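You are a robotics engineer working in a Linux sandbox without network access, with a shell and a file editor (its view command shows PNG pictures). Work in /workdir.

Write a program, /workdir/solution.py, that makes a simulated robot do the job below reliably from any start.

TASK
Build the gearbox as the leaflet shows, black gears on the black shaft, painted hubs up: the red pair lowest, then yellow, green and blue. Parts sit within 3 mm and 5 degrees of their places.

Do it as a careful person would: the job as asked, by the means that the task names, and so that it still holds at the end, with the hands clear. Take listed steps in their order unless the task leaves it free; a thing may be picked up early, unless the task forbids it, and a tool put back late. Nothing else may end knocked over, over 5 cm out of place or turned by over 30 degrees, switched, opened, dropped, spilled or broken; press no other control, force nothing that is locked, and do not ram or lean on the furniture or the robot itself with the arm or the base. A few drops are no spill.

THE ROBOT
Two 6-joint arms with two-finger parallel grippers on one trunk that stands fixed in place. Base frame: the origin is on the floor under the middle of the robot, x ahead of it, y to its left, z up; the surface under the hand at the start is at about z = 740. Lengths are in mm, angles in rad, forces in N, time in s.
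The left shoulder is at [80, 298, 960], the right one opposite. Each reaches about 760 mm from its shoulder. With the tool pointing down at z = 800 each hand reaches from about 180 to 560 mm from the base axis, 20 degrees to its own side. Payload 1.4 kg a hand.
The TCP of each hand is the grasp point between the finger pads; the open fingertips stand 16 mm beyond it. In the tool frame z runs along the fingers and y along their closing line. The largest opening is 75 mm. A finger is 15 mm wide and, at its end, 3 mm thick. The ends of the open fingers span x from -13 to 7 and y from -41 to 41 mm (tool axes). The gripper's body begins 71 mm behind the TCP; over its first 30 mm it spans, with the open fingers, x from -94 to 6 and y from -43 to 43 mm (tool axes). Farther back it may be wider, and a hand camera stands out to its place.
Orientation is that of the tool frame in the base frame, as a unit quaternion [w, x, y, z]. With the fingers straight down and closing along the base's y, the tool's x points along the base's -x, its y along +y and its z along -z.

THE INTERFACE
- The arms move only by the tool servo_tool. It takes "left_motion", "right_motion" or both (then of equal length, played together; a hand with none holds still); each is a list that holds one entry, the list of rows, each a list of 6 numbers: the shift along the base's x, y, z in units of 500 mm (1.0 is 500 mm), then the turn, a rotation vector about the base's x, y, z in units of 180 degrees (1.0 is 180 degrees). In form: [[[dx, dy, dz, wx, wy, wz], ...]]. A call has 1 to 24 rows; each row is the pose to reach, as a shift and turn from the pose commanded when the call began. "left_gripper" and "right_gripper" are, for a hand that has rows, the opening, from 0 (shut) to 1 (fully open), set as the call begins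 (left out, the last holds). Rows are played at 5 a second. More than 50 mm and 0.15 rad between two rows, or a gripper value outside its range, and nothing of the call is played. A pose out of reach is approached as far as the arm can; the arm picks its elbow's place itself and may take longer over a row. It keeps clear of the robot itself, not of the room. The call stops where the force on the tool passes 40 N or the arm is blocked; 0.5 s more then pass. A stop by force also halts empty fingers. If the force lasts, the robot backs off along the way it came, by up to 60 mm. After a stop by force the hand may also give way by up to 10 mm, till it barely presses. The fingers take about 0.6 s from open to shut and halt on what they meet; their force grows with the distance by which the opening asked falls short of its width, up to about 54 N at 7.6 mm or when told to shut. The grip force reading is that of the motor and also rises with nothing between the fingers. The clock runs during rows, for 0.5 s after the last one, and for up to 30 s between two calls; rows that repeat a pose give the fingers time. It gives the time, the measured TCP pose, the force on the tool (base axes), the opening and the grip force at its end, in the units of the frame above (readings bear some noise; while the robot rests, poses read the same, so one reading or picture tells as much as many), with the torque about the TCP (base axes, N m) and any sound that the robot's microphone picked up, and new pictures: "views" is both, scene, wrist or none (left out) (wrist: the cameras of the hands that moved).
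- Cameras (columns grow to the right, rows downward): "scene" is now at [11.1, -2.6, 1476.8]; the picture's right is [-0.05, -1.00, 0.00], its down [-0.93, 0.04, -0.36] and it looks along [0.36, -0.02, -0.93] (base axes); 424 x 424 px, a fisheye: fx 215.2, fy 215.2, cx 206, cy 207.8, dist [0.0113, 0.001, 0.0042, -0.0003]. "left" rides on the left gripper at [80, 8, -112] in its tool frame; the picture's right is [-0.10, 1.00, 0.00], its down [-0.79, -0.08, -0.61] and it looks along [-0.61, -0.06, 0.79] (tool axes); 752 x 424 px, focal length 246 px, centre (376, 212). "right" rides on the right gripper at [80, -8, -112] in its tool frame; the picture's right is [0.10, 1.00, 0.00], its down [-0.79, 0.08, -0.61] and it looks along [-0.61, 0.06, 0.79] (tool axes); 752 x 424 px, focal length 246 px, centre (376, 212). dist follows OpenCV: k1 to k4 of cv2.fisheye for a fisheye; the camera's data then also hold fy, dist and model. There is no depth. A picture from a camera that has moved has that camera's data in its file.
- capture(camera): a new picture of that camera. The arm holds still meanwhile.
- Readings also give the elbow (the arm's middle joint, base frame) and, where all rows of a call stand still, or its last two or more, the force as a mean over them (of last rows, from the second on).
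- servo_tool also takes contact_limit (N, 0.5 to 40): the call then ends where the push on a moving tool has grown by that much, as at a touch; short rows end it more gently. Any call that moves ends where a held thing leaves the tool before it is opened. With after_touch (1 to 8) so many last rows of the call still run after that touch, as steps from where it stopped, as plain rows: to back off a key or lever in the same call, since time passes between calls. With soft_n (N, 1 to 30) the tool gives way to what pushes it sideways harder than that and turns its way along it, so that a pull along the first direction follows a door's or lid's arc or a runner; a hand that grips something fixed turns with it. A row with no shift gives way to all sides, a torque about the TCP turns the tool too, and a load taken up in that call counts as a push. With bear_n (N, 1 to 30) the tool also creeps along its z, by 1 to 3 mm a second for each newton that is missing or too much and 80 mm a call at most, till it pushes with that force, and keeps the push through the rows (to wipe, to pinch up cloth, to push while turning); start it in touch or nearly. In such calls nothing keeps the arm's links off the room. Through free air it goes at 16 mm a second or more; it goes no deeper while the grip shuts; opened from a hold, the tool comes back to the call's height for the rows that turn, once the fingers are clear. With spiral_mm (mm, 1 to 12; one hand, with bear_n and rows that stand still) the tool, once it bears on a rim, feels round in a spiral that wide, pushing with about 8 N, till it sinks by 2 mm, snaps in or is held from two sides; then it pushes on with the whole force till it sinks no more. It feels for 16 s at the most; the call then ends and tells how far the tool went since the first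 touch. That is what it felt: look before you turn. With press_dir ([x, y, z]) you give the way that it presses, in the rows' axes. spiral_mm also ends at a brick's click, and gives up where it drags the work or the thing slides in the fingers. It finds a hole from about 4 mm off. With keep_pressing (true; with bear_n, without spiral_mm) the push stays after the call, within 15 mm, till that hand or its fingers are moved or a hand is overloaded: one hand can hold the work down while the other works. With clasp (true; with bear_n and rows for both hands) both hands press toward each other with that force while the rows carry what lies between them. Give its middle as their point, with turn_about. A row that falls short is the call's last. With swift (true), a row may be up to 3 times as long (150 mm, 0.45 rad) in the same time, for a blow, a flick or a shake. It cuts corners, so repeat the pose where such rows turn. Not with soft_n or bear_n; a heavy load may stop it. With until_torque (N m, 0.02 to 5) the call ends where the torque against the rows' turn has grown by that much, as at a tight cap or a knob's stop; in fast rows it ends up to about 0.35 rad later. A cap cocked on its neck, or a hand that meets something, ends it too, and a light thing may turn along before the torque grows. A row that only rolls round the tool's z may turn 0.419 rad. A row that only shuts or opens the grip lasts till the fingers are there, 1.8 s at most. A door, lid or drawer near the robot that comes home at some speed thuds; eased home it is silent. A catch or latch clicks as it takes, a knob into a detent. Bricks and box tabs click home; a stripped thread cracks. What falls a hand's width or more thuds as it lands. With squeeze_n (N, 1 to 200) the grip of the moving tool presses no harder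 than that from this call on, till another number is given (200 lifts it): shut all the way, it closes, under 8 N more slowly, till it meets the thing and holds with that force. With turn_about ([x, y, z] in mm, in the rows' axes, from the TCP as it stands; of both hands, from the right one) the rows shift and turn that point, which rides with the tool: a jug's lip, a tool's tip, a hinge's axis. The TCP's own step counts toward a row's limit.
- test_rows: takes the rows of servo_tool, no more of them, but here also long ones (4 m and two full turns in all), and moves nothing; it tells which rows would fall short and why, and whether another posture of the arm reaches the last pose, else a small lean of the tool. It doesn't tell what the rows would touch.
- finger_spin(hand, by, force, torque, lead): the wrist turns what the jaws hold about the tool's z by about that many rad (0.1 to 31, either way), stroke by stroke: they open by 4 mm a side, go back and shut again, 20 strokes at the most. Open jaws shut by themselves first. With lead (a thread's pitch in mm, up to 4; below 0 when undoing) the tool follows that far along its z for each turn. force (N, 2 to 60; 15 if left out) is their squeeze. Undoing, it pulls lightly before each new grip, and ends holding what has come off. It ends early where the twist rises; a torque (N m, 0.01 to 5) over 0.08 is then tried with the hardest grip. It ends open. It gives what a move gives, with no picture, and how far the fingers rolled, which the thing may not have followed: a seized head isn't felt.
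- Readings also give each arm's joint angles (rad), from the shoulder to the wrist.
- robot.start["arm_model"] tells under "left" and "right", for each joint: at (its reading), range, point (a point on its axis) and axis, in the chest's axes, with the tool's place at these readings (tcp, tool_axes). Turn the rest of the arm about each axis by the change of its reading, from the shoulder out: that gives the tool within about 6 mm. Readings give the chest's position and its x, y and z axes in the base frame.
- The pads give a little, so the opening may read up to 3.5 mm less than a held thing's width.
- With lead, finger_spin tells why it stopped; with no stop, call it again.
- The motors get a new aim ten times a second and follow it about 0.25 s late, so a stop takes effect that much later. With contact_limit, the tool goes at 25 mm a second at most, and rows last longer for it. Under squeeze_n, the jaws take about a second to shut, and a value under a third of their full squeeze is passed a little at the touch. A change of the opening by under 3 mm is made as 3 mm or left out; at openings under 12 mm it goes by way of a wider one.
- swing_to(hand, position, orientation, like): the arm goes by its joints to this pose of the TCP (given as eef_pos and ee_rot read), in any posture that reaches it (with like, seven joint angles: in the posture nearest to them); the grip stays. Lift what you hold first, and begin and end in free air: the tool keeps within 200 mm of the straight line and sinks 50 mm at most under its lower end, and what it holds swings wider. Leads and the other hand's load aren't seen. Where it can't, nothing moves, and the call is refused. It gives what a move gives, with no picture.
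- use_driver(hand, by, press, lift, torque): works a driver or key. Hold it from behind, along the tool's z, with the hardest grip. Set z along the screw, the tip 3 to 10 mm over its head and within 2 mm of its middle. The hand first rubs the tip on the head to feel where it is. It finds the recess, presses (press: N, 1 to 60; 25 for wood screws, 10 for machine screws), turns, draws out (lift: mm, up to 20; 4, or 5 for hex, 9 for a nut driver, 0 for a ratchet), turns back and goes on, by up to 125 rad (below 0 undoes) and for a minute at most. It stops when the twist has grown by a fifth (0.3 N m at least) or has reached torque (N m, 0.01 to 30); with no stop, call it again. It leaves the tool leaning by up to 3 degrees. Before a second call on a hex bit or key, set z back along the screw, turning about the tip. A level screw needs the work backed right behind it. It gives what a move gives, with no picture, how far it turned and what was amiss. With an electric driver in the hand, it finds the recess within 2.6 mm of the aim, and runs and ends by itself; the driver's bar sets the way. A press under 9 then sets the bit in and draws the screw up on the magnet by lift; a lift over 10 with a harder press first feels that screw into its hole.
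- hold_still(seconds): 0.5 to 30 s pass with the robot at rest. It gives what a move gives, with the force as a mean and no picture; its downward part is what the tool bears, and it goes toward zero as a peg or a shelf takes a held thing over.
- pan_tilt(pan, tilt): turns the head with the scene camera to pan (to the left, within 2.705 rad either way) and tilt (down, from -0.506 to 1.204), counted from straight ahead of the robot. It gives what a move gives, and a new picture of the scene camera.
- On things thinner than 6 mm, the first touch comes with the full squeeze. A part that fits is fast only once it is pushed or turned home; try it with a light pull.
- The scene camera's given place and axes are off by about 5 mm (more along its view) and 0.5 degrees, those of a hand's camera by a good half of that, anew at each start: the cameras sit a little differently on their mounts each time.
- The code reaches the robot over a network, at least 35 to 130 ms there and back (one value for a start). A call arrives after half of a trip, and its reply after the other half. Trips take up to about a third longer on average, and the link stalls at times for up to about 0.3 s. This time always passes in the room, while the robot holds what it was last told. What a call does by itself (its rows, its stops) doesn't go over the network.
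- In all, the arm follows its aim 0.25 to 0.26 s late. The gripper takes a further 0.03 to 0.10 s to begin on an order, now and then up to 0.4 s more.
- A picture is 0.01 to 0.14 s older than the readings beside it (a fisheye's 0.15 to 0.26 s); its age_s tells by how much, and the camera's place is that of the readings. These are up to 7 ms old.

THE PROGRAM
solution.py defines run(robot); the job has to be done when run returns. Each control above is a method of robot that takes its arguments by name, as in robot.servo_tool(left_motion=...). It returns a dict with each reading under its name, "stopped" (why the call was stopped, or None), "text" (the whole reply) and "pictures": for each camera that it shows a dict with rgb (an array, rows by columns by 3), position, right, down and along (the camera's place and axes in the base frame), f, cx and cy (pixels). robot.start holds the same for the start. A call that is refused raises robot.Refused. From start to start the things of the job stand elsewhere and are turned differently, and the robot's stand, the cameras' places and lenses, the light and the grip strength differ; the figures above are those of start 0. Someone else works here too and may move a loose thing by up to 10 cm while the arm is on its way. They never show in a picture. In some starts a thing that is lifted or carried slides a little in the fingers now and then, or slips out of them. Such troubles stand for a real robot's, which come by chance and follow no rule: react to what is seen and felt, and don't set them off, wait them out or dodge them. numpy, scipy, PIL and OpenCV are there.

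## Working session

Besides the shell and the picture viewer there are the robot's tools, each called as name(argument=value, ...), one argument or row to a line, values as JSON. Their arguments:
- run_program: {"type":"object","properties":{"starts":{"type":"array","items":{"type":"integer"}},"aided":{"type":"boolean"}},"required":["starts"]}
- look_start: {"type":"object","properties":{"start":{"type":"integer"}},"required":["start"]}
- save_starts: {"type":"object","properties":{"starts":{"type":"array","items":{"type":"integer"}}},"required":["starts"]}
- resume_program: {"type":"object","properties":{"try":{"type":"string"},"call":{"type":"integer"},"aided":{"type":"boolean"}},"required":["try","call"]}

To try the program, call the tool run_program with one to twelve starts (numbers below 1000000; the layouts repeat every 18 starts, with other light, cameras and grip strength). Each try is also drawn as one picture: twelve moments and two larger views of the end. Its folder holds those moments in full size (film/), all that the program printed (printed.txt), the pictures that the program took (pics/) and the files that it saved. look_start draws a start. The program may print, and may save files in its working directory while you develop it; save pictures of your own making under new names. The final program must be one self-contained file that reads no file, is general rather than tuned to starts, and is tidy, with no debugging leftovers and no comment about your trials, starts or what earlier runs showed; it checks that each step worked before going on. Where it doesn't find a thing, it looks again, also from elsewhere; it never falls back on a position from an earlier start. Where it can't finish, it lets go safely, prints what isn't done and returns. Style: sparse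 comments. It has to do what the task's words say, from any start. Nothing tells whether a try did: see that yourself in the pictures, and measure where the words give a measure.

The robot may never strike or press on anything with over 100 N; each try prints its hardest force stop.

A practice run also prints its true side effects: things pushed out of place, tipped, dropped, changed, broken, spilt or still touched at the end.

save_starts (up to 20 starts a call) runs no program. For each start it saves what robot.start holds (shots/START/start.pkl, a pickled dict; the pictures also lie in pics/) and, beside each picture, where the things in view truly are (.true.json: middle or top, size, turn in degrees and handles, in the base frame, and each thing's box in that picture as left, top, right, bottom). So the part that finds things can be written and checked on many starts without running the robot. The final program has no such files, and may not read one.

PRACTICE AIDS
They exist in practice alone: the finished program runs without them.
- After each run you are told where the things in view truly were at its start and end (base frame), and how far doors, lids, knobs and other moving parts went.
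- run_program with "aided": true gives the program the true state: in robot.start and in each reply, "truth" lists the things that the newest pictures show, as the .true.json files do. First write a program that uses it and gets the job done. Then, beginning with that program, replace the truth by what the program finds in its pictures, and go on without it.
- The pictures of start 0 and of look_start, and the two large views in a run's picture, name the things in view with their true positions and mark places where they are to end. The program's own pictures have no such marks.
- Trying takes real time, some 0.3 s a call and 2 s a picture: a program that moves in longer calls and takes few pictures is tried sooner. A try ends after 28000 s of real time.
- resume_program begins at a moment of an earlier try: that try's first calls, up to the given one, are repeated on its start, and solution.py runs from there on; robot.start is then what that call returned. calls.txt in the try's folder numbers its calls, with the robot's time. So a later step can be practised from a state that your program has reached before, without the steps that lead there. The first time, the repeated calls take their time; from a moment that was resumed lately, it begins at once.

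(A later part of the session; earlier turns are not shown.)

View /workdir/tmp/b.png

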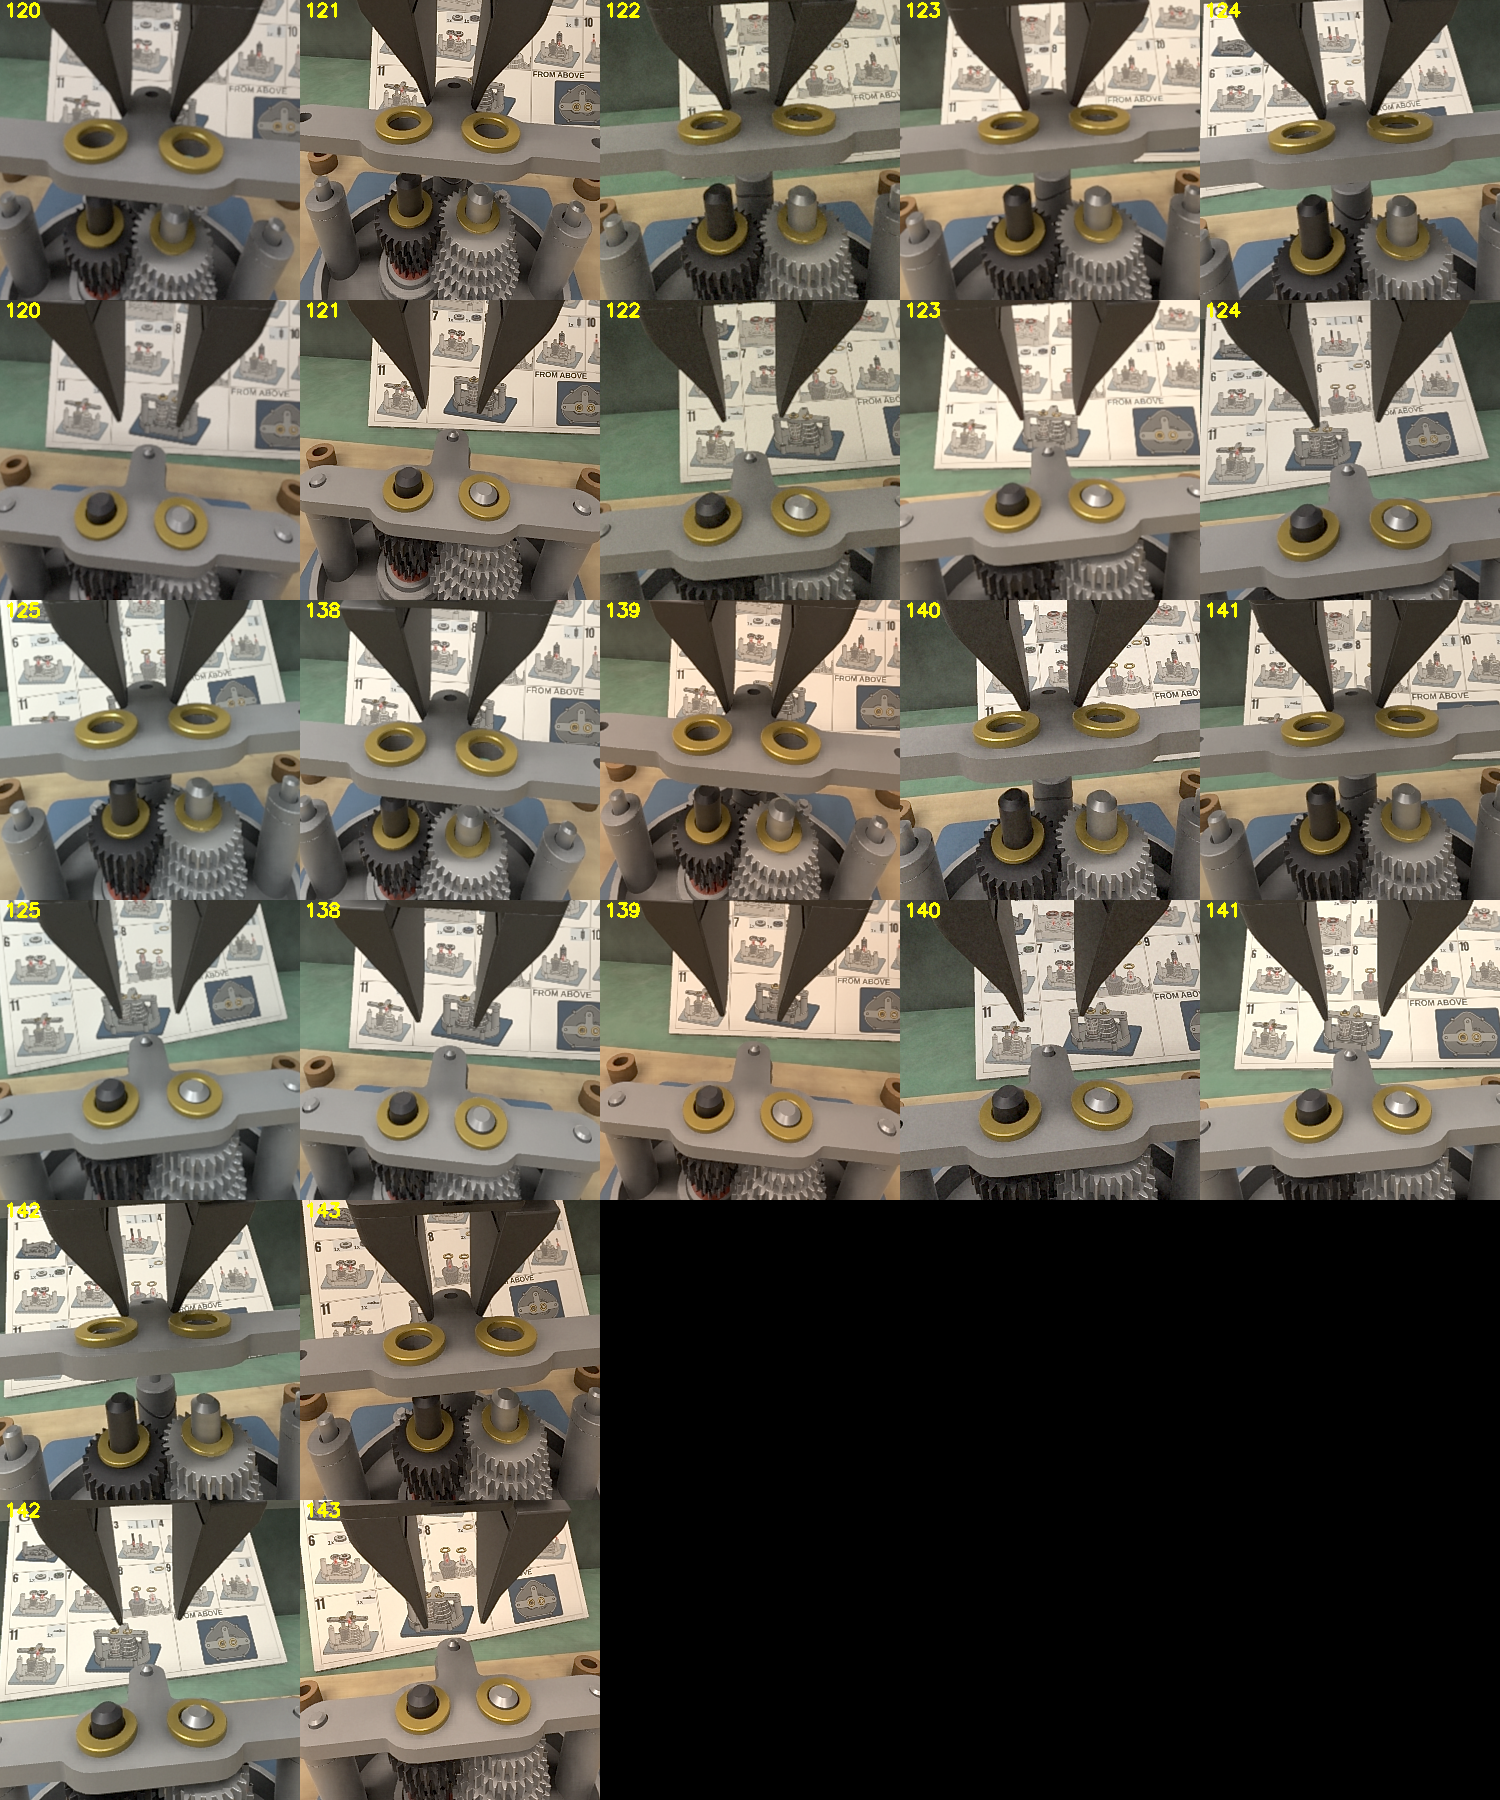

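View /workdir/tmp/a.png

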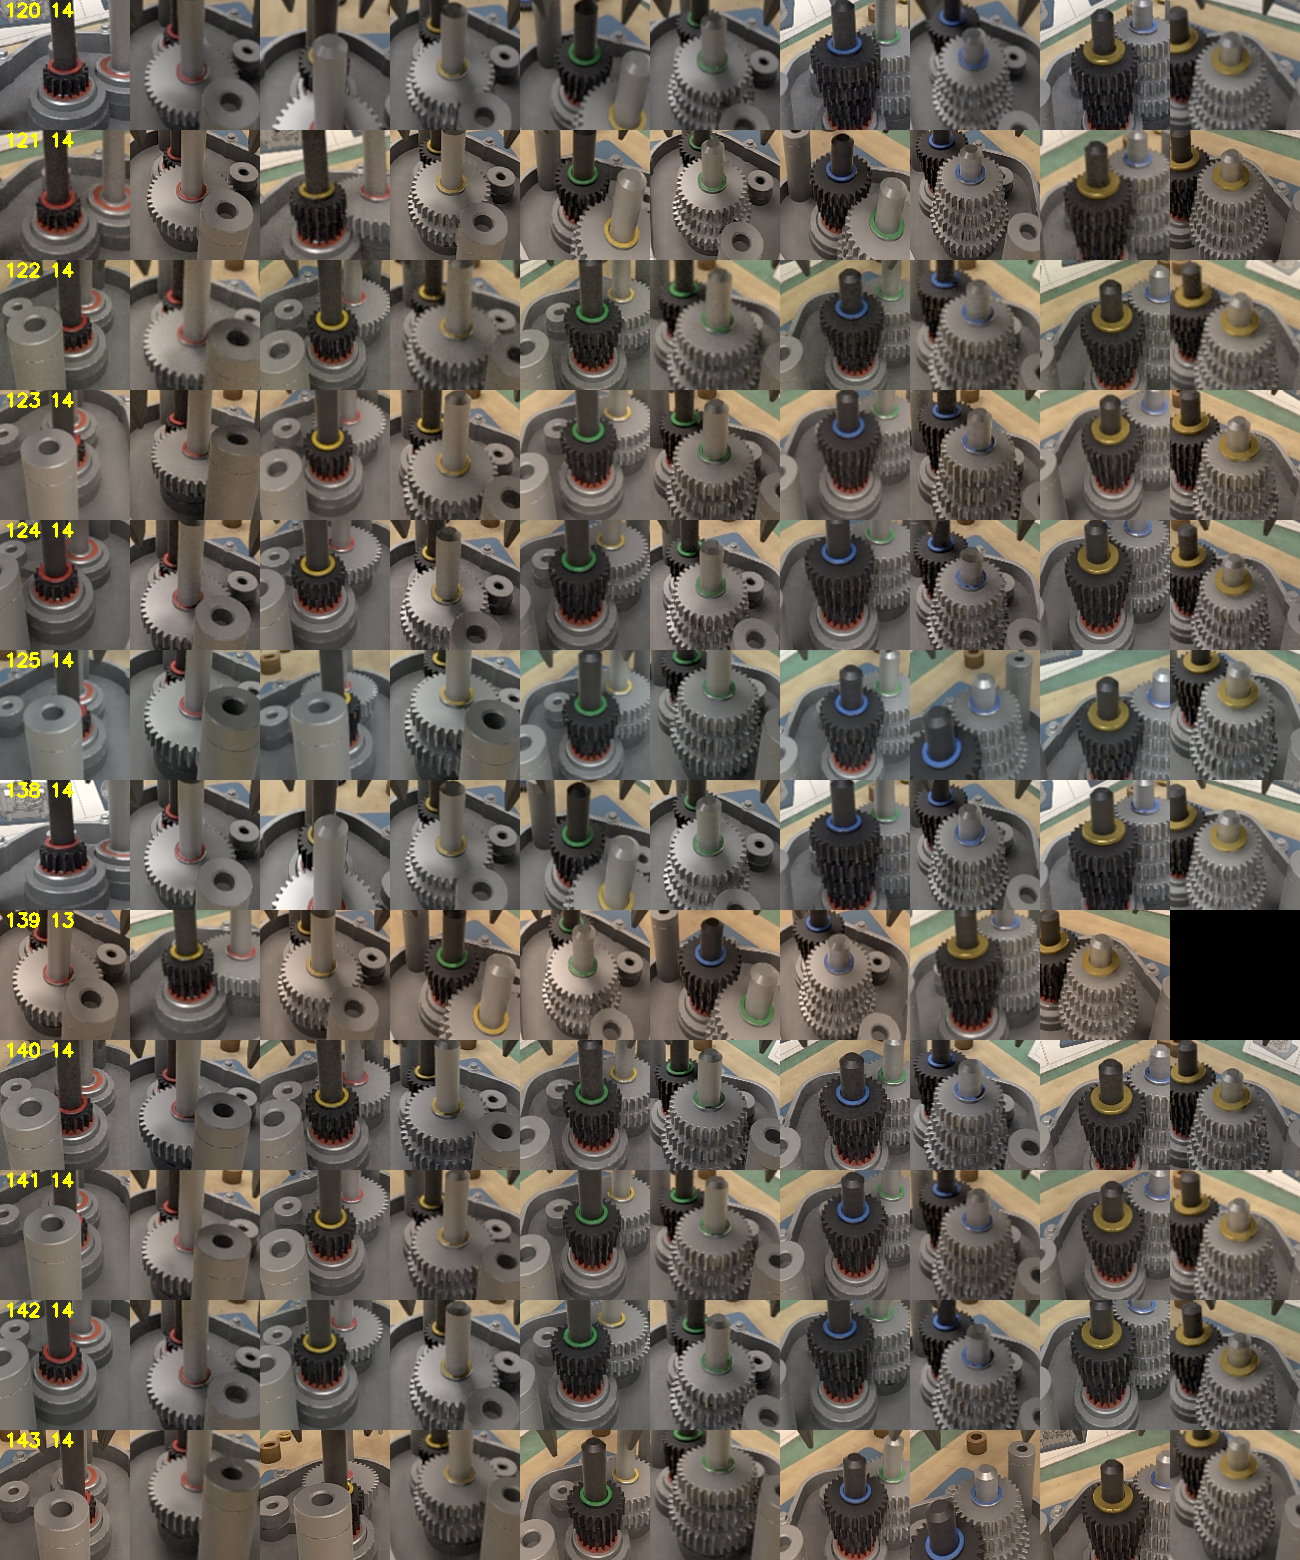

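run_program(
  starts=[1003,20411,35790,48122,77777,130505,256014,399999,512340,640021,777216,901234],
  aided=false,
)

```text
start 1003: the program ran to its end; ended at 900 s after 388 calls; force stops 0; side effects: none; picture: runs/037_start1003/film.png
truly, at the start (base frame, mm): ball bearing middle [521.0, 94.0, 759.0], turned -28.0 degrees; main shaft middle [624.0, 60.0, 804.0], turned -90.0 degrees; dowel pin middle [377.0, 21.0, 765.0], turned -159.0 degrees; ball bearing middle [462.0, -241.0, 759.0], turned 30.0 degrees; output shaft middle [624.0, -240.0, 801.0], turned -90.0 degrees; thrust washer middle [624.0, -315.0, 763.0], turned -90.0 degrees; dowel pin middle [480.0, -450.0, 765.0], turned 8.0 degrees; smallest black gear middle [572.0, 103.0, 760.0], turned 10.0 degrees; largest silver gear middle [538.0, -432.0, 760.0], turned 164.0 degrees; small black gear middle [640.0, 216.0, 760.0], turned -88.0 degrees; large silver gear middle [404.0, -80.0, 760.0], turned 147.0 degrees; large black gear middle [458.0, 57.0, 760.0], turned 12.0 degrees; small silver gear middle [531.0, -230.0, 760.0], turned -176.0 degrees; largest black gear middle [332.0, 165.0, 757.0], turned -66.0 degrees; smallest silver gear middle [444.0, -323.0, 760.0], turned 114.0 degrees; shift drum middle [354.0, -337.0, 799.0], turned -76.0 degrees
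truly, at the end (base frame, mm): ball bearing middle [519.0, -69.0, 783.0], turned -42.0 degrees; main shaft middle [519.0, -69.0, 818.0], turned -110.0 degrees; thrust washer middle [519.0, -70.0, 842.0], turned -111.0 degrees; output shaft middle [519.0, -111.0, 815.0], turned -81.0 degrees; thrust washer middle [519.0, -111.0, 842.0], turned -70.0 degrees; dowel pin middle [519.0, -164.0, 846.0], turned 49.0 degrees; smallest black gear middle [519.0, -69.0, 795.0], turned 3.0 degrees; largest silver gear middle [518.0, -111.0, 795.0], turned -112.0 degrees; small black gear middle [519.0, -69.0, 808.0], turned -91.0 degrees; large silver gear middle [519.0, -111.0, 808.0], turned -178.0 degrees; large black gear middle [519.0, -69.0, 821.0], turned 19.0 degrees; small silver gear middle [519.0, -111.0, 821.0], turned -62.0 degrees; largest black gear middle [519.0, -69.0, 834.0], turned -22.0 degrees; smallest silver gear middle [519.0, -111.0, 834.0], turned 175.0 degrees; shift drum middle [569.0, -90.0, 814.0], turned -58.0 degrees; end plate middle [540.0, -90.0, 851.0], turned -90.0 degrees
The gearbox is built.

start 20411: the program ran to its end; ended at 797 s after 364 calls; force stops 0; side effects: none; picture: runs/037_start20411/film.png
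truly, at the start (base frame, mm): ball bearing middle [355.0, 322.0, 759.0], turned 3.0 degrees; main shaft middle [624.0, 210.0, 804.0], turned -90.0 degrees; thrust washer middle [624.0, 285.0, 763.0], turned -90.0 degrees; dowel pin middle [392.0, 149.0, 765.0], turned 117.0 degrees; ball bearing middle [502.0, -314.0, 759.0], turned -160.0 degrees; output shaft middle [624.0, -90.0, 801.0], turned -90.0 degrees; thrust washer middle [624.0, -165.0, 763.0], turned -90.0 degrees; dowel pin middle [464.0, -181.0, 765.0], turned -98.0 degrees; smallest black gear middle [535.0, 196.0, 760.0], turned 84.0 degrees; largest silver gear middle [452.0, -239.0, 760.0], turned 171.0 degrees; small black gear middle [659.0, 381.0, 760.0], turned 173.0 degrees; large silver gear middle [350.0, 79.0, 760.0], turned 14.0 degrees; large black gear middle [459.0, 330.0, 760.0], turned 40.0 degrees; small silver gear middle [579.0, -306.0, 760.0], turned 82.0 degrees; largest black gear middle [342.0, 181.0, 760.0], turned 103.0 degrees; smallest silver gear middle [356.0, -75.0, 760.0], turned 143.0 degrees
truly, at the end (base frame, mm): ball bearing middle [519.0, 81.0, 783.0], turned -136.0 degrees; main shaft middle [519.0, 81.0, 818.0], turned -100.0 degrees; dowel pin middle [519.0, 134.0, 846.0], turned 118.0 degrees; output shaft middle [519.0, 39.0, 815.0], turned -70.0 degrees; dowel pin middle [519.0, -14.0, 846.0], turned -86.0 degrees; smallest black gear middle [519.0, 81.0, 795.0], turned 77.0 degrees; largest silver gear middle [520.0, 39.0, 795.0], turned -130.0 degrees; small black gear middle [519.0, 81.0, 808.0], turned 132.0 degrees; large silver gear middle [519.0, 39.0, 808.0], turned 36.0 degrees; large black gear middle [519.0, 80.0, 821.0], turned -11.0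 degrees; small silver gear middle [519.0, 38.0, 821.0], turned 134.0 degrees; largest black gear middle [518.0, 80.0, 834.0], turned 87.0 degrees; smallest silver gear middle [519.0, 39.0, 834.0], turned 142.0 degrees; shift drum middle [569.0, 60.0, 815.0], turned 27.0 degrees; end plate middle [540.0, 59.0, 851.0], turned -90.0 degrees
The gearbox is built.

start 35790: the program ran to its end; ended at 1055 s after 453 calls; force stops 0; side effects: none; picture: runs/037_start35790/film.png
truly, at the start (base frame, mm): ball bearing middle [540.0, 303.0, 759.0], turned -39.0 degrees; main shaft middle [624.0, 210.0, 804.0], turned -90.0 degrees; thrust washer middle [624.0, 285.0, 763.0], turned -90.0 degrees; dowel pin middle [420.0, 187.0, 765.0], turned -110.0 degrees; ball bearing middle [482.0, -284.0, 759.0], turned 64.0 degrees; output shaft middle [624.0, -90.0, 801.0], turned -90.0 degrees; thrust washer middle [624.0, -165.0, 763.0], turned -90.0 degrees; dowel pin middle [676.0, -255.0, 751.0], turned 180.0 degrees; smallest black gear middle [589.0, 458.0, 760.0], turned -124.0 degrees; largest silver gear middle [412.0, -110.0, 760.0], turned -25.0 degrees; small black gear middle [343.0, 185.0, 760.0], turned -110.0 degrees; large silver gear middle [384.0, 19.0, 760.0], turned 68.0 degrees; large black gear middle [553.0, 216.0, 760.0], turned -5.0 degrees; small silver gear middle [594.0, -330.0, 760.0], turned -69.0 degrees; largest black gear middle [332.0, 261.0, 757.0], turned -115.0 degrees; smallest silver gear middle [330.0, -218.0, 756.0], turned -151.0 degrees
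truly, at the end (base frame, mm): ball bearing middle [519.0, 81.0, 783.0], turned 116.0 degrees; main shaft middle [519.0, 81.0, 818.0], turned -100.0 degrees; dowel pin middle [519.0, -14.0, 846.0], turned 42.0 degrees; output shaft middle [519.0, 39.0, 815.0], turned -70.0 degrees; dowel pin middle [519.0, 134.0, 846.0], turned -142.0 degrees; smallest black gear middle [519.0, 81.0, 795.0], turned 138.0 degrees; largest silver gear middle [519.0, 39.0, 795.0], turned 4.0 degrees; small black gear middle [518.0, 81.0, 808.0], turned -146.0 degrees; large silver gear middle [519.0, 39.0, 808.0], turned 87.0 degrees; large black gear middle [518.0, 80.0, 821.0], turned -49.0 degrees; small silver gear middle [519.0, 39.0, 821.0], turned -22.0 degrees; largest black gear middle [518.0, 80.0, 834.0], turned -161.0 degrees; smallest silver gear middle [519.0, 39.0, 834.0], turned -104.0 degrees; shift drum middle [569.0, 60.0, 814.0], turned -134.0 degrees; end plate middle [540.0, 60.0, 851.0], turned -90.0 degrees
Setback: stopped in row 6 (left hand): the held thing left the tool
Setback: the dowel pin is not where it was seen
Setback: stopped in row 5 (left hand): the held thing left the tool
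The gearbox is built.

start 48122: the program ran to its end; ended at 867 s after 389 calls; force stops 0; side effects: none; picture: runs/037_start48122/film.png
truly, at the start (base frame, mm): ball bearing middle [340.0, 139.0, 759.0], turned -176.0 degrees; main shaft middle [624.0, 210.0, 804.0], turned -90.0 degrees; thrust washer middle [624.0, 285.0, 763.0], turned -90.0 degrees; dowel pin middle [491.0, 344.0, 765.0], turned 63.0 degrees; ball bearing middle [410.0, -119.0, 759.0], turned 154.0 degrees; output shaft middle [624.0, -90.0, 801.0], turned -90.0 degrees; thrust washer middle [624.0, -165.0, 763.0], turned -90.0 degrees; dowel pin middle [479.0, -94.0, 765.0], turned -132.0 degrees; smallest black gear middle [420.0, 164.0, 760.0], turned -55.0 degrees; largest silver gear middle [443.0, -267.0, 760.0], turned -28.0 degrees; small black gear middle [500.0, 213.0, 760.0], turned 93.0 degrees; large silver gear middle [543.0, -152.0, 760.0], turned 123.0 degrees; large black gear middle [652.0, 418.0, 760.0], turned 66.0 degrees; small silver gear middle [352.0, -197.0, 760.0], turned -92.0 degrees; largest black gear middle [476.0, 276.0, 760.0], turned 17.0 degrees; smallest silver gear middle [374.0, -15.0, 760.0], turned -19.0 degrees
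truly, at the end (base frame, mm): main shaft middle [519.0, 81.0, 818.0], turned -110.0 degrees; dowel pin middle [519.0, 134.0, 846.0], turned -164.0 degrees; output shaft middle [519.0, 39.0, 815.0], turned -71.0 degrees; dowel pin middle [519.0, -14.0, 846.0], turned -130.0 degrees; largest silver gear middle [518.0, 39.0, 795.0], turned 38.0 degrees; small black gear middle [519.0, 81.0, 808.0], turned 44.0 degrees; large silver gear middle [518.0, 39.0, 808.0], turned 178.0 degrees; large black gear middle [519.0, 81.0, 821.0], turned 6.0 degrees; small silver gear middle [518.0, 39.0, 821.0], turned -56.0 degrees; largest black gear middle [519.0, 81.0, 834.0], turned -30.0 degrees; smallest silver gear middle [518.0, 39.0, 834.0], turned -25.0 degrees; shift drum middle [569.0, 60.0, 814.0], turned -173.0 degrees; end plate middle [540.0, 60.0, 851.0], turned -90.0 degrees
Setback: stopped in row 6 (left hand): the held thing left the tool
Setback: stopped in row 9 (left hand): the held thing left the tool
The gearbox is built.

start 77777: the program ran to its end; ended at 899 s after 405 calls; force stops 0; side effects: none; picture: runs/037_start77777/film.png
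truly, at the start (base frame, mm): ball bearing middle [355.0, 322.0, 759.0], turned 3.0 degrees; main shaft middle [624.0, 210.0, 804.0], turned -90.0 degrees; thrust washer middle [624.0, 285.0, 763.0], turned -90.0 degrees; dowel pin middle [392.0, 149.0, 765.0], turned 117.0 degrees; ball bearing middle [502.0, -314.0, 759.0], turned -160.0 degrees; output shaft middle [624.0, -90.0, 801.0], turned -90.0 degrees; thrust washer middle [624.0, -165.0, 763.0], turned -90.0 degrees; dowel pin middle [464.0, -181.0, 765.0], turned -98.0 degrees; smallest black gear middle [535.0, 196.0, 760.0], turned 84.0 degrees; largest silver gear middle [452.0, -239.0, 760.0], turned 171.0 degrees; small black gear middle [659.0, 381.0, 760.0], turned 173.0 degrees; large silver gear middle [350.0, 79.0, 760.0], turned 14.0 degrees; large black gear middle [459.0, 330.0, 760.0], turned 40.0 degrees; small silver gear middle [579.0, -306.0, 760.0], turned 82.0 degrees; largest black gear middle [342.0, 181.0, 760.0], turned 103.0 degrees; smallest silver gear middle [356.0, -75.0, 760.0], turned 143.0 degrees
truly, at the end (base frame, mm): ball bearing middle [519.0, 81.0, 783.0], turned -138.0 degrees; main shaft middle [519.0, 81.0, 818.0], turned -100.0 degrees; dowel pin middle [519.0, 134.0, 846.0], turned 117.0 degrees; output shaft middle [519.0, 39.0, 815.0], turned -69.0 degrees; dowel pin middle [519.0, -14.0, 846.0], turned -81.0 degrees; smallest black gear middle [519.0, 81.0, 795.0], turned 74.0 degrees; largest silver gear middle [519.0, 39.0, 795.0], turned -131.0 degrees; small black gear middle [519.0, 81.0, 808.0], turned 84.0 degrees; large silver gear middle [519.0, 39.0, 808.0], turned 34.0 degrees; large black gear middle [519.0, 81.0, 821.0], turned -16.0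 degrees; small silver gear middle [518.0, 39.0, 821.0], turned 133.0 degrees; largest black gear middle [519.0, 81.0, 834.0], turned 82.0 degrees; smallest silver gear middle [519.0, 38.0, 834.0], turned 139.0 degrees; shift drum middle [569.0, 60.0, 814.0], turned 21.0 degrees; end plate middle [540.0, 60.0, 851.0], turned -90.0 degrees
Setback: the ball bearing has moved
Setback: stopped in row 6 (right hand): the held thing left the tool
Setback: stopped in row 6 (left hand): the held thing left the tool
The gearbox is built.

start 130505: the program ran to its end; ended at 1006 s after 450 calls; force stops 0; side effects: none; picture: runs/037_start130505/film.png
truly, at the start (base frame, mm): ball bearing middle [463.0, 134.0, 759.0], turned 35.0 degrees; main shaft middle [624.0, 110.0, 804.0], turned -90.0 degrees; thrust washer middle [624.0, 185.0, 763.0], turned -90.0 degrees; dowel pin middle [390.0, 232.0, 765.0], turned -126.0 degrees; ball bearing middle [516.0, -388.0, 759.0], turned 55.0 degrees; output shaft middle [624.0, -190.0, 801.0], turned -90.0 degrees; thrust washer middle [624.0, -265.0, 763.0], turned -90.0 degrees; dowel pin middle [641.0, -55.0, 765.0], turned 174.0 degrees; smallest black gear middle [584.0, 140.0, 760.0], turned -179.0 degrees; largest silver gear middle [342.0, -196.0, 760.0], turned 18.0 degrees; small black gear middle [331.0, 22.0, 755.0], turned -35.0 degrees; large silver gear middle [370.0, -357.0, 760.0], turned -147.0 degrees; large black gear middle [534.0, 128.0, 760.0], turned -102.0 degrees; small silver gear middle [644.0, -422.0, 760.0], turned -93.0 degrees; largest black gear middle [343.0, 100.0, 760.0], turned -42.0 degrees; smallest silver gear middle [334.0, -73.0, 758.0], turned 153.0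 degrees
truly, at the end (base frame, mm): ball bearing middle [519.0, -19.0, 783.0], turned -147.0 degrees; main shaft middle [520.0, -19.0, 818.0], turned -100.0 degrees; dowel pin middle [520.0, 34.0, 846.0], turned -144.0 degrees; output shaft middle [520.0, -61.0, 815.0], turned -71.0 degrees; dowel pin middle [520.0, -114.0, 846.0], turned 142.0 degrees; smallest black gear middle [519.0, -19.0, 795.0], turned 137.0 degrees; largest silver gear middle [519.0, -61.0, 795.0], turned 61.0 degrees; small black gear middle [519.0, -19.0, 808.0], turned -137.0 degrees; large silver gear middle [520.0, -61.0, 808.0], turned -64.0 degrees; large black gear middle [519.0, -19.0, 821.0], turned -138.0 degrees; small silver gear middle [520.0, -61.0, 821.0], turned -33.0 degrees; largest black gear middle [520.0, -61.0, 834.0], turned -48.0 degrees; smallest silver gear middle [520.0, -18.0, 834.0], turned 63.0 degrees; shift drum middle [570.0, -40.0, 814.0], turned -28.0 degrees; end plate middle [542.0, -40.0, 851.0], turned -90.0 degrees
The gearbox is built.

start 256014: the program ran to its end; ended at 1300 s after 490 calls; force stops 0; side effects: gears drum on the floor; picture: runs/037_start256014/film.png
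truly, at the start (base frame, mm): ball bearing middle [348.0, 295.0, 759.0], turned 147.0 degrees; main shaft middle [624.0, 210.0, 804.0], turned -90.0 degrees; thrust washer middle [624.0, 285.0, 763.0], turned -90.0 degrees; dowel pin middle [506.0, 290.0, 765.0], turned 117.0 degrees; ball bearing middle [348.0, -16.0, 759.0], turned -30.0 degrees; output shaft middle [624.0, -90.0, 801.0], turned -90.0 degrees; thrust washer middle [624.0, -165.0, 763.0], turned -90.0 degrees; dowel pin middle [656.0, -164.0, 765.0], turned -122.0 degrees; smallest black gear middle [457.0, 327.0, 760.0], turned -16.0 degrees; largest silver gear middle [457.0, -227.0, 760.0], turned 23.0 degrees; small black gear middle [589.0, 381.0, 760.0], turned 66.0 degrees; large silver gear middle [570.0, -304.0, 760.0], turned 147.0 degrees; large black gear middle [353.0, 234.0, 760.0], turned -56.0 degrees; small silver gear middle [554.0, -109.0, 760.0], turned -110.0 degrees; largest black gear middle [377.0, 127.0, 760.0], turned -127.0 degrees; smallest silver gear middle [400.0, -94.0, 760.0], turned -107.0 degrees
truly, at the end (base frame, mm): ball bearing middle [519.0, 81.0, 783.0], turned 22.0 degrees; main shaft middle [519.0, 81.0, 818.0], turned -110.0 degrees; thrust washer middle [520.0, 81.0, 842.0], turned -120.0 degrees; output shaft middle [519.0, 38.0, 815.0], turned -79.0 degrees; thrust washer middle [520.0, 38.0, 842.0], turned -61.0 degrees; dowel pin middle [656.0, -164.0, 765.0], turned -122.0 degrees; smallest black gear middle [519.0, 81.0, 795.0], turned -101.0 degrees; largest silver gear middle [519.0, 38.0, 795.0], turned 25.0 degrees; small black gear middle [519.0, 81.0, 808.0], turned -9.0 degrees; large silver gear middle [519.0, 38.0, 808.0],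 turned -138.0 degrees; large black gear middle [519.0, 80.0, 821.0], turned -99.0 degrees; small silver gear middle [520.0, 38.0, 821.0], turned -83.0 degrees; largest black gear middle [520.0, 81.0, 834.0], turned -107.0 degrees; smallest silver gear middle [519.0, 38.0, 834.0], turned -117.0 degrees; end plate middle [459.0, 411.0, 770.0], turned 0.0 degrees
Setback: the ball bearing has moved
Setback: stopped in row 6 (left hand): the held thing left the tool
Setback: no shift drum is in sight
Setback: no shift drum is in sight
Setback: no shift drum is in sight
Setback: no shift drum is in sight
Setback: no shift drum is in sight
Setback: no shift drum is in sight
Setback: no shift drum is in sight
Setback: no shift drum is in sight
Not fitted (no shift drum is in sight): shift drum, dowel pin, dowel pin, end plate

start 399999: the program ran to its end; ended at 1056 s after 460 calls; force stops 0; side effects: none; picture: runs/037_start399999/film.png
truly, at the start (base frame, mm): ball bearing middle [515.0, 299.0, 759.0], turned -179.0 degrees; main shaft middle [624.0, 210.0, 804.0], turned -90.0 degrees; thrust washer middle [624.0, 285.0, 763.0], turned -90.0 degrees; dowel pin middle [529.0, 250.0, 765.0], turned -44.0 degrees; ball bearing middle [505.0, -291.0, 759.0], turned 168.0 degrees; output shaft middle [624.0, -90.0, 801.0], turned -90.0 degrees; thrust washer middle [624.0, -165.0, 763.0], turned -90.0 degrees; smallest black gear middle [306.0, 303.0, 746.0], turned 93.0 degrees; largest silver gear middle [391.0, -40.0, 760.0], turned 51.0 degrees; small black gear middle [582.0, 229.0, 760.0], turned 73.0 degrees; large silver gear middle [517.0, -144.0, 760.0], turned 173.0 degrees; large black gear middle [347.0, 125.0, 760.0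], turned -72.0 degrees; small silver gear middle [326.0, -148.0, 755.0], turned 171.0 degrees; largest black gear middle [406.0, 140.0, 760.0], turned 91.0 degrees; smallest silver gear middle [628.0, -229.0, 760.0], turned 2.0 degrees; shift drum middle [391.0, -228.0, 799.0], turned -23.0 degrees
truly, at the end (base frame, mm): ball bearing middle [519.0, 81.0, 783.0], turned 104.0 degrees; main shaft middle [519.0, 82.0, 818.0], turned -109.0 degrees; dowel pin middle [519.0, 134.0, 846.0], turned -51.0 degrees; output shaft middle [519.0, 40.0, 815.0], turned -68.0 degrees; dowel pin middle [519.0, -14.0, 846.0], turned 40.0 degrees; smallest black gear middle [520.0, 81.0, 795.0], turned -73.0 degrees; largest silver gear middle [519.0, 39.0, 795.0], turned 79.0 degrees; small black gear middle [520.0, 81.0, 808.0], turned 24.0 degrees; large silver gear middle [520.0, 40.0, 808.0], turned -125.0 degrees; large black gear middle [520.0, 82.0, 821.0], turned -84.0 degrees; small silver gear middle [520.0, 40.0, 821.0], turned -152.0 degrees; largest black gear middle [520.0, 82.0, 834.0], turned 81.0 degrees; smallest silver gear middle [520.0, 40.0, 834.0], turned 24.0 degrees; shift drum middle [569.0, 60.0, 815.0], turned 8.0 degrees; end plate middle [540.0, 61.0, 851.0], turned -90.0 degrees
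The gearbox is built.

start 512340: the program ran to its end; ended at 1051 s after 462 calls; force stops 0; side effects: none; picture: runs/037_start512340/film.png
truly, at the start (base frame, mm): ball bearing middle [540.0, 303.0, 759.0], turned -39.0 degrees; main shaft middle [624.0, 210.0, 804.0], turned -90.0 degrees; thrust washer middle [624.0, 285.0, 763.0], turned -90.0 degrees; dowel pin middle [420.0, 187.0, 765.0], turned -110.0 degrees; ball bearing middle [482.0, -284.0, 759.0], turned 64.0 degrees; output shaft middle [624.0, -90.0, 801.0], turned -90.0 degrees; thrust washer middle [624.0, -165.0, 763.0], turned -90.0 degrees; smallest black gear middle [589.0, 458.0, 760.0], turned -124.0 degrees; largest silver gear middle [412.0, -110.0, 760.0], turned -25.0 degrees; small black gear middle [343.0, 185.0, 760.0], turned -110.0 degrees; large silver gear middle [384.0, 19.0, 760.0], turned 68.0 degrees; large black gear middle [553.0, 216.0, 760.0], turned -5.0 degrees; small silver gear middle [594.0, -330.0, 760.0], turned -69.0 degrees; largest black gear middle [332.0, 261.0, 757.0], turned -115.0 degrees; smallest silver gear middle [330.0, -218.0, 756.0], turned -151.0 degrees; shift drum middle [489.0, -107.0, 799.0], turned -171.0 degrees
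truly, at the end (base frame, mm): ball bearing middle [519.0, 81.0, 783.0], turned 113.0 degrees; main shaft middle [519.0, 81.0, 818.0], turned -100.0 degrees; dowel pin middle [519.0, 134.0, 846.0], turned -117.0 degrees; output shaft middle [519.0, 39.0, 815.0], turned -70.0 degrees; dowel pin middle [519.0, -14.0, 846.0], turned -157.0 degrees; smallest black gear middle [519.0, 81.0, 795.0], turned 143.0 degrees; largest silver gear middle [519.0, 39.0, 795.0], turned 11.0 degrees; small black gear middle [519.0, 81.0, 808.0], turned -146.0 degrees; large silver gear middle [519.0, 40.0, 808.0], turned 89.0 degrees; large black gear middle [519.0, 81.0, 821.0], turned -56.0 degrees; small silver gear middle [519.0, 40.0, 821.0], turned -14.0 degrees; largest black gear middle [519.0, 81.0, 834.0], turned -175.0 degrees; smallest silver gear middle [519.0, 39.0, 834.0], turned -135.0 degrees; shift drum middle [569.0, 60.0, 814.0], turned -133.0 degrees; end plate middle [540.0, 60.0, 851.0], turned -90.0 degrees
Setback: stopped in row 6 (right hand): the held thing left the tool
Setback: stopped in row 4 (right hand): the held thing left the tool
Setback: the shift drum has slid in the fingers
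The gearbox is built.

start 640021: the program ran to its end; ended at 917 s after 403 calls; force stops 0; side effects: none; picture: runs/037_start640021/film.png
truly, at the start (base frame, mm): ball bearing middle [521.0, 94.0, 759.0], turned -28.0 degrees; main shaft middle [624.0, 60.0, 804.0], turned -90.0 degrees; dowel pin middle [377.0, 21.0, 765.0], turned -159.0 degrees; ball bearing middle [462.0, -241.0, 759.0], turned 30.0 degrees; output shaft middle [624.0, -240.0, 801.0], turned -90.0 degrees; thrust washer middle [624.0, -315.0, 763.0], turned -90.0 degrees; dowel pin middle [480.0, -450.0, 765.0], turned 8.0 degrees; smallest black gear middle [572.0, 103.0, 760.0], turned 10.0 degrees; largest silver gear middle [538.0, -432.0, 760.0], turned 164.0 degrees; small black gear middle [640.0, 216.0, 760.0], turned -88.0 degrees; large silver gear middle [404.0, -80.0, 760.0], turned 147.0 degrees; large black gear middle [458.0, 57.0, 760.0], turned 12.0 degrees; small silver gear middle [531.0, -230.0, 760.0], turned -176.0 degrees; largest black gear middle [332.0, 165.0, 757.0], turned -66.0 degrees; smallest silver gear middle [444.0, -323.0, 760.0], turned 114.0 degrees; shift drum middle [354.0, -337.0, 799.0], turned -76.0 degrees
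truly, at the end (base frame, mm): ball bearing middle [519.0, -69.0, 783.0], turned -15.0 degrees; main shaft middle [519.0, -69.0, 818.0], turned -110.0 degrees; thrust washer middle [519.0, -69.0, 842.0], turned -111.0 degrees; output shaft middle [519.0, -111.0, 815.0], turned -80.0 degrees; thrust washer middle [519.0, -111.0, 842.0], turned -70.0 degrees; dowel pin middle [519.0, -164.0, 846.0], turned 44.0 degrees; smallest black gear middle [519.0, -69.0, 795.0], turned 15.0 degrees; largest silver gear middle [519.0, -112.0, 795.0], turned -114.0 degrees; small black gear middle [519.0, -69.0, 808.0], turned -78.0 degrees; large silver gear middle [519.0, -112.0, 808.0], turned -178.0 degrees; large black gear middle [519.0, -69.0, 821.0], turned 17.0 degrees; small silver gear middle [519.0, -111.0, 821.0], turned -67.0 degrees; largest black gear middle [519.0, -69.0, 834.0], turned -22.0 degrees; smallest silver gear middle [519.0, -111.0, 834.0], turned 175.0 degrees; shift drum middle [569.0, -90.0, 814.0], turned -73.0 degrees; end plate middle [539.0, -90.0, 851.0], turned -90.0 degrees
Setback: the ball bearing has moved
Setback: stopped in row 5 (left hand): the held thing left the tool
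Setback: stopped in row 5 (right hand): the held thing left the tool
The gearbox is built.

start 777216: the program ran to its end; ended at 951 s after 388 calls; force stops 0; side effects: none; picture: runs/037_start777216/film.png
truly, at the start (base frame, mm): ball bearing middle [358.0, 46.0, 759.0], turned 48.0 degrees; main shaft middle [624.0, 60.0, 804.0], turned -90.0 degrees; dowel pin middle [433.0, 170.0, 765.0], turned -71.0 degrees; ball bearing middle [519.0, -343.0, 759.0], turned -150.0 degrees; output shaft middle [624.0, -240.0, 801.0], turned -90.0 degrees; thrust washer middle [624.0, -315.0, 763.0], turned -90.0 degrees; dowel pin middle [643.0, -360.0, 765.0], turned -86.0 degrees; smallest black gear middle [639.0, 269.0, 760.0], turned 118.0 degrees; largest silver gear middle [328.0, -270.0, 757.0], turned 65.0 degrees; small black gear middle [424.0, 130.0, 760.0], turned 58.0 degrees; large silver gear middle [454.0, -439.0, 760.0], turned 23.0 degrees; large black gear middle [403.0, -21.0, 760.0], turned -125.0 degrees; small silver gear middle [334.0, -372.0, 758.0], turned -79.0 degrees; largest black gear middle [543.0, 94.0, 760.0], turned -124.0 degrees; smallest silver gear middle [350.0, -89.0, 760.0], turned -112.0 degrees; shift drum middle [539.0, -451.0, 799.0], turned 8.0 degrees
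truly, at the end (base frame, mm): ball bearing middle [519.0, -69.0, 783.0], turned -76.0 degrees; main shaft middle [519.0, -69.0, 818.0], turned -110.0 degrees; thrust washer middle [519.0, -69.0, 842.0], turned -111.0 degrees; output shaft middle [519.0, -111.0, 815.0], turned -70.0 degrees; thrust washer middle [519.0, -111.0, 842.0], turned -70.0 degrees; dowel pin middle [519.0, -164.0, 846.0], turned -54.0 degrees; smallest black gear middle [519.0, -69.0, 795.0], turned 137.0 degrees; largest silver gear middle [519.0, -111.0, 795.0], turned 137.0 degrees; small black gear middle [519.0, -69.0, 808.0], turned 100.0 degrees; large silver gear middle [519.0, -111.0, 808.0], turned 116.0 degrees; large black gear middle [519.0, -69.0, 821.0], turned -115.0 degrees; small silver gear middle [519.0, -111.0, 821.0], turned -2.0 degrees; largest black gear middle [519.0, -69.0, 834.0], turned -144.0 degrees; smallest silver gear middle [519.0, -111.0, 834.0], turned -94.0 degrees; shift drum middle [569.0, -90.0, 815.0], turned 34.0 degrees; end plate middle [540.0, -91.0, 851.0], turned -90.0 degrees
The gearbox is built.

start 901234: the program ran to its end; ended at 888 s after 395 calls; force stops 0; side effects: none; picture: runs/037_start901234/film.png
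truly, at the start (base frame, mm): ball bearing middle [402.0, 126.0, 759.0], turned 80.0 degrees; main shaft middle [624.0, 10.0, 804.0], turned -90.0 degrees; ball bearing middle [343.0, -302.0, 759.0], turned 134.0 degrees; output shaft middle [624.0, -290.0, 801.0], turned -90.0 degrees; thrust washer middle [624.0, -365.0, 763.0], turned -90.0 degrees; dowel pin middle [552.0, -401.0, 765.0], turned -172.0 degrees; smallest black gear middle [343.0, 137.0, 760.0], turned -127.0 degrees; largest silver gear middle [549.0, -538.0, 760.0], turned 171.0 degrees; small black gear middle [331.0, 88.0, 755.0], turned -165.0 degrees; large silver gear middle [496.0, -314.0, 760.0], turned -141.0 degrees; large black gear middle [340.0, 36.0, 760.0], turned 178.0 degrees; small silver gear middle [527.0, -451.0, 760.0], turned -4.0 degrees; largest black gear middle [653.0, -55.0, 760.0], turned 91.0 degrees; smallest silver gear middle [386.0, -152.0, 760.0], turned 72.0 degrees; shift drum middle [467.0, -457.0, 799.0], turned 81.0 degrees; end plate middle [459.0, 211.0, 770.0], turned 0.0 degrees
truly, at the end (base frame, mm): ball bearing middle [519.0, -119.0, 783.0], turned 27.0 degrees; main shaft middle [519.0, -119.0, 818.0], turned -100.0 degrees; dowel pin middle [519.0, -66.0, 846.0], turned -56.0 degrees; output shaft middle [519.0, -161.0, 815.0], turned -71.0 degrees; dowel pin middle [519.0, -214.0, 846.0], turned -147.0 degrees; smallest black gear middle [519.0, -119.0, 795.0], turned -130.0 degrees; largest silver gear middle [519.0, -161.0, 795.0], turned -95.0 degrees; small black gear middle [519.0, -119.0, 808.0], turned -111.0 degrees; large silver gear middle [519.0, -160.0, 808.0], turned -55.0 degrees; large black gear middle [519.0, -119.0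, 821.0], turned 174.0 degrees; small silver gear middle [519.0, -160.0, 821.0], turned 83.0 degrees; largest black gear middle [519.0, -119.0, 834.0], turned 109.0 degrees; smallest silver gear middle [519.0, -161.0, 834.0], turned 102.0 degrees; shift drum middle [569.0, -140.0, 814.0], turned 125.0 degrees; end plate middle [540.0, -140.0, 851.0], turned -90.0 degrees; gearbox board middle [504.0, -140.0, 758.0], turned -90.0 degrees
The gearbox is built.
```

```bash
cd /workdir; cat tmp/ds.py; cat dev/harness.py; ls runs/037_start130505/pics | grep png | tr '\n' ' '
```

```text
import sys,os,pickle,glob; sys.path.insert(0,'/workdir/dev'); os.environ['OFFLINE']='1'
from harness import *
from job import *
import cv2
KINDS={s.kind.name:s.kind for s in leaflet_steps()}
def load(run,n=12):
    V=pickle.load(open(f'/workdir/runs/{run}/views.pkl','rb'))[:n]
    for v in V:
        v.img=v.img.astype(np.float32); v.maps=None
        if v.share<.7: locate_camera(v,doubt(1,.2),fixture_solids())
    L=pickle.load(open(f'/workdir/runs/{run}/log.pkl','rb'))[:18]; T={}
    for _,_,r in L:
        for t in r.get('truth') or []: T[(t['name'],tuple(np.round(np.array(t['centre'])/15)))]=t
    o=np.array([t['centre'] for t in T.values() if t['name']=='main shaft'][0])-[105,150,50]; out=[]
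    for t in T.values():
        k=KINDS.get(NAMES.get(t['name'],t['name']))
        if k is None: continue
        c=np.array(t['centre'])-o; tilt=[v for kk,v in t.items() if 'tilt' in kk or 'tip' in kk]; tilt=tilt[0] if tilt else 0
        f=c.copy(); f[2]=t['foot_top_z'][0]-754
        p=Part(k,pose(f) if k is not PLATE else pose(f-[0,21,0],about(UP,np.pi/2))); p.ttilt=tilt; p.true=c+[0,0,.5]; out.append(p)
    return V,out
RUNS=sorted(os.path.basename(d) for d in glob.glob('/workdir/runs/016_*'))+['015_start0']
def crop(v,x,half=45,size=150):
    uv=v.project(np.array([x],float))[0]; r=half*v.f/((x-v.eye)@v.axes[:,2]); s=size/2/r
    M=np.array([[-s,0,size/2+s*uv[0]],[0,-s,size/2+s*uv[1]]]); return cv2.warpAffine(v.img.astype(np.uint8),M,(size,size),flags=cv2.INTER_CUBIC)
def sheet(ims,cols,f='/workdir/tmp/a.png'):
    ims=list(ims)
    while len(ims)%cols: ims.append(ims[0]*0)
    cv2.imwrite(f,np.vstack([np.hstack(ims[i:i+cols]) for i in range(0,len(ims),cols)])[...,::-1])
def views_of(run): return pickle.load(open(f'/workdir/runs/{run}/views.pkl','rb'))
import functools
@functools.lru_cache(None)
def log_of(run): return pickle.load(open(f'/workdir/runs/{run}/log.pkl','rb'))
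@functools.lru_cache(None)
def picmap(run):
    L=log_of(run); off=L[1][2].get('call',1)-1
    calls=[k+off for k,(n,kw,r) in enumerate(L) if kw.get('views')=='wrist']
    F=sorted((f for f in glob.glob(f'/workdir/runs/{run}/pics/*.png') if 'scene' not in f and '/000_' not in f),key=lambda f:int(os.path.basename(f).split('_')[0]))
    return dict(zip(calls[::-1],F[::-1])) if off else dict(zip(calls,F))
def full(run,v,call=None):
    v=copy.copy(v); v.img=cv2.imread(picmap(run)[call or v.call])[...,::-1].astype(np.float32); v.maps=None
    v.blind=np.zeros(v.img.shape[:2],np.uint8); v.blind=v.outline(carry(v.hand,hand_hulls(v.width)),2); return v
def view_at(run,call): return full(run,[v for v in views_of(run) if v.call==call][-1])
def bright(im,g=.7): return (255*(np.clip(im,0,255)/255)**g).astype(np.uint8)
"""Development only: logging, recording, checkpoints, truth."""
import sys,os,re,glob,builtins,pickle,numpy as np,copy
np.set_printoptions(suppress=True,precision=2,linewidth=200)
STATE={'calls':0,'truth':{},'log':[],'clock':0}
def log(*a):
    if STATE.get('file') is None: STATE['file']=sys.stdout if os.environ.get('OFFLINE') else open('dbg.txt','w')
    print(re.sub(' +',' ',' '.join([f"[{STATE['calls']}]",*[f'{x:.2f}' if isinstance(x,(float,np.floating)) else str(x) for x in a]])),file=STATE['file'],flush=True)
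class Recorder:
    def __init__(s,robot): s._r=robot; s.start=robot.start; s.Refused=robot.Refused; s.note(s.start,'start',{}); s.start={**s.start,'pictures':{**pickle.load(open(sorted(glob.glob('/workdir/shots/*/start.pkl'))[0],'rb'))['pictures'],**s.start.get('pictures',{})}} if s.start['clock']>1 else s.start
    def note(s,r,name,kw):
        STATE['last']=r; r={k:v for k,v in r.items() if k!='pictures'}; r['call']=STATE['calls']; STATE['log'].append((name,kw,r))
        if STATE.get('origin') is None:
            for t in r.get('truth') or []:
                if t['name']=='main shaft': STATE['origin']=np.array(t['centre'])-[105,150,49.5]
    def __getattr__(s,name):
        def call(**kw):
            r=getattr(s._r,name)(**kw); STATE['calls']+=1; s.note(r,name,kw)
            if r.get('stopped'): log('STOPPED',r['stopped'],r['clock'])
            return r
        return call
def checkpoint(job):
    d=dict(arms=[{k:v for k,v in a.__dict__.items() if k not in('robot','reply')} for a in job.arms],leaflet=job.leaflet,in_hand=job.in_hand,held=job.parts.index(job.held) if job.held else None,holder=job.arms.index(job.holder) if job.holder else 0,calls=STATE['calls'],origin=STATE.get('origin'),
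           parts=[(p.kind.name,{k:v for k,v in p.__dict__.items() if k!='kind'}) for p in job.parts],
           steps=[job.parts.index(s.part) if s.part in job.parts else None for s in job.steps])
    pickle.dump(d,open(f"cp_{STATE['calls']}.pkl",'wb')); log('checkpoint',STATE['last']['clock']); dump(job)
def restore(job,f):
    import parts as P
    d=pickle.load(open(f,'rb')); STATE['calls']=d['calls']; STATE['origin']=d.get('origin')
    for a,x in zip(job.arms,d['arms']): a.__dict__.update(x)
    K={s.kind.name:s.kind for s in job.steps}
    job.parts=[]
    for n,x in d['parts']:
        p=P.Part(K[n],None); p.__dict__.update(x); job.parts.append(p)
    job.leaflet,job.in_hand,job.holder=d['leaflet'],d['in_hand'],job.arms[d['holder']]; job.held=None if d['held'] is None else job.parts[d['held']]
    for s,i in zip(job.steps,d['steps']): s.part=None if i is None else job.parts[i]
def dump(job):
    pickle.dump(STATE['log'],open('log.pkl','wb')); pickle.dump(STATE.setdefault('views',[]),open('views.pkl','wb'))
def keep_view(view):
    v=copy.copy(view); v.img=v.blind=v.maps=None; STATE.setdefault('views',[]).append(v)
    if v.share<.7 or np.abs(v.surprise[:3]).max()>2.5: log('view',len(STATE['views'])-1,v.arm,'share',v.share,v.surprise[:3],np.degrees(v.surprise[3:]))
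def truth_of(part,what):
    for _,_,r in STATE['log'][::-1]:
        if r.get('truth') is not None: break
    T=[t for t in r.get('truth') or [] if NAMES.get(t['name'],t['name'])==part.kind.name]
    if T and STATE.get('origin') is not None:
        t=min(T,key=lambda t:np.linalg.norm(np.array(t['centre'])-STATE['origin']-part.centre))
        log('   truth',what,(np.array(t['centre'])-STATE['origin']-part.centre).round(1),[v for k,v in t.items() if 'tilt' in k or 'tip' in k])
builtins.keep_view=keep_view; builtins.truth_of=truth_of
builtins.log=log; builtins.checkpoint=checkpoint
NAMES={'main shaft':'black shaft','output shaft':'silver shaft'}
for a,b,c in zip(('smallest','small','large','largest'),('largest','large','small','smallest'),('red','yellow','green','blue')):
    NAMES[a+' black gear']=f'black gear with the {c} hub'; NAMES[b+' silver gear']=f'silver gear with the {c} hub'
000_left.png 000_right.png 000_scene.png 004_scene.png 005_right.png 006_right.png 008_right.png 009_right.png 011_right.png 012_right.png 015_left.png 017_left.png 018_left.png 020_left.png 021_left.png 023_left.png 024_left.png 026_left.png 037_left.png 052_left.png 057_right.png 059_right.png 067_right.png 075_right.png 080_left.png 081_left.png 096_left.png 104_left.png 107_right.png 109_right.png 123_right.png 135_right.png 138_left.png 139_left.png 148_left.png 158_left.png 162_right.png 163_right.png 169_right.png 181_right.png 185_left.png 186_left.png 187_left.png 188_left.png 189_left.png 197_left.png 204_left.png 205_left.png 211_left.png 223_left.png 226_right.png 227_right.png 238_right.png 250_right.png 253_left.png 254_left.png 261_left.png 272_left.png 276_right.png 277_right.png 283_right.png 295_right.png 297_right.png 298_right.png 299_right.png 301_left.png 302_left.png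 312_left.png 319_right.png 320_right.png 327_right.png 338_right.png 339_right.png 340_right.png 349_right.png 360_right.png 362_left.png 364_left.png 370_left.png 377_left.png 379_right.png 380_right.png 389_right.png 400_right.png 401_right.png 402_right.png 410_right.png 421_right.png 424_left.png 425_left.png 432_left.png 444_left.png 446_right.png 447_right.png 458_right.png 469_right.png 479_right.png 481_left.png 482_left.png 491_left.png 498_left.png 
```

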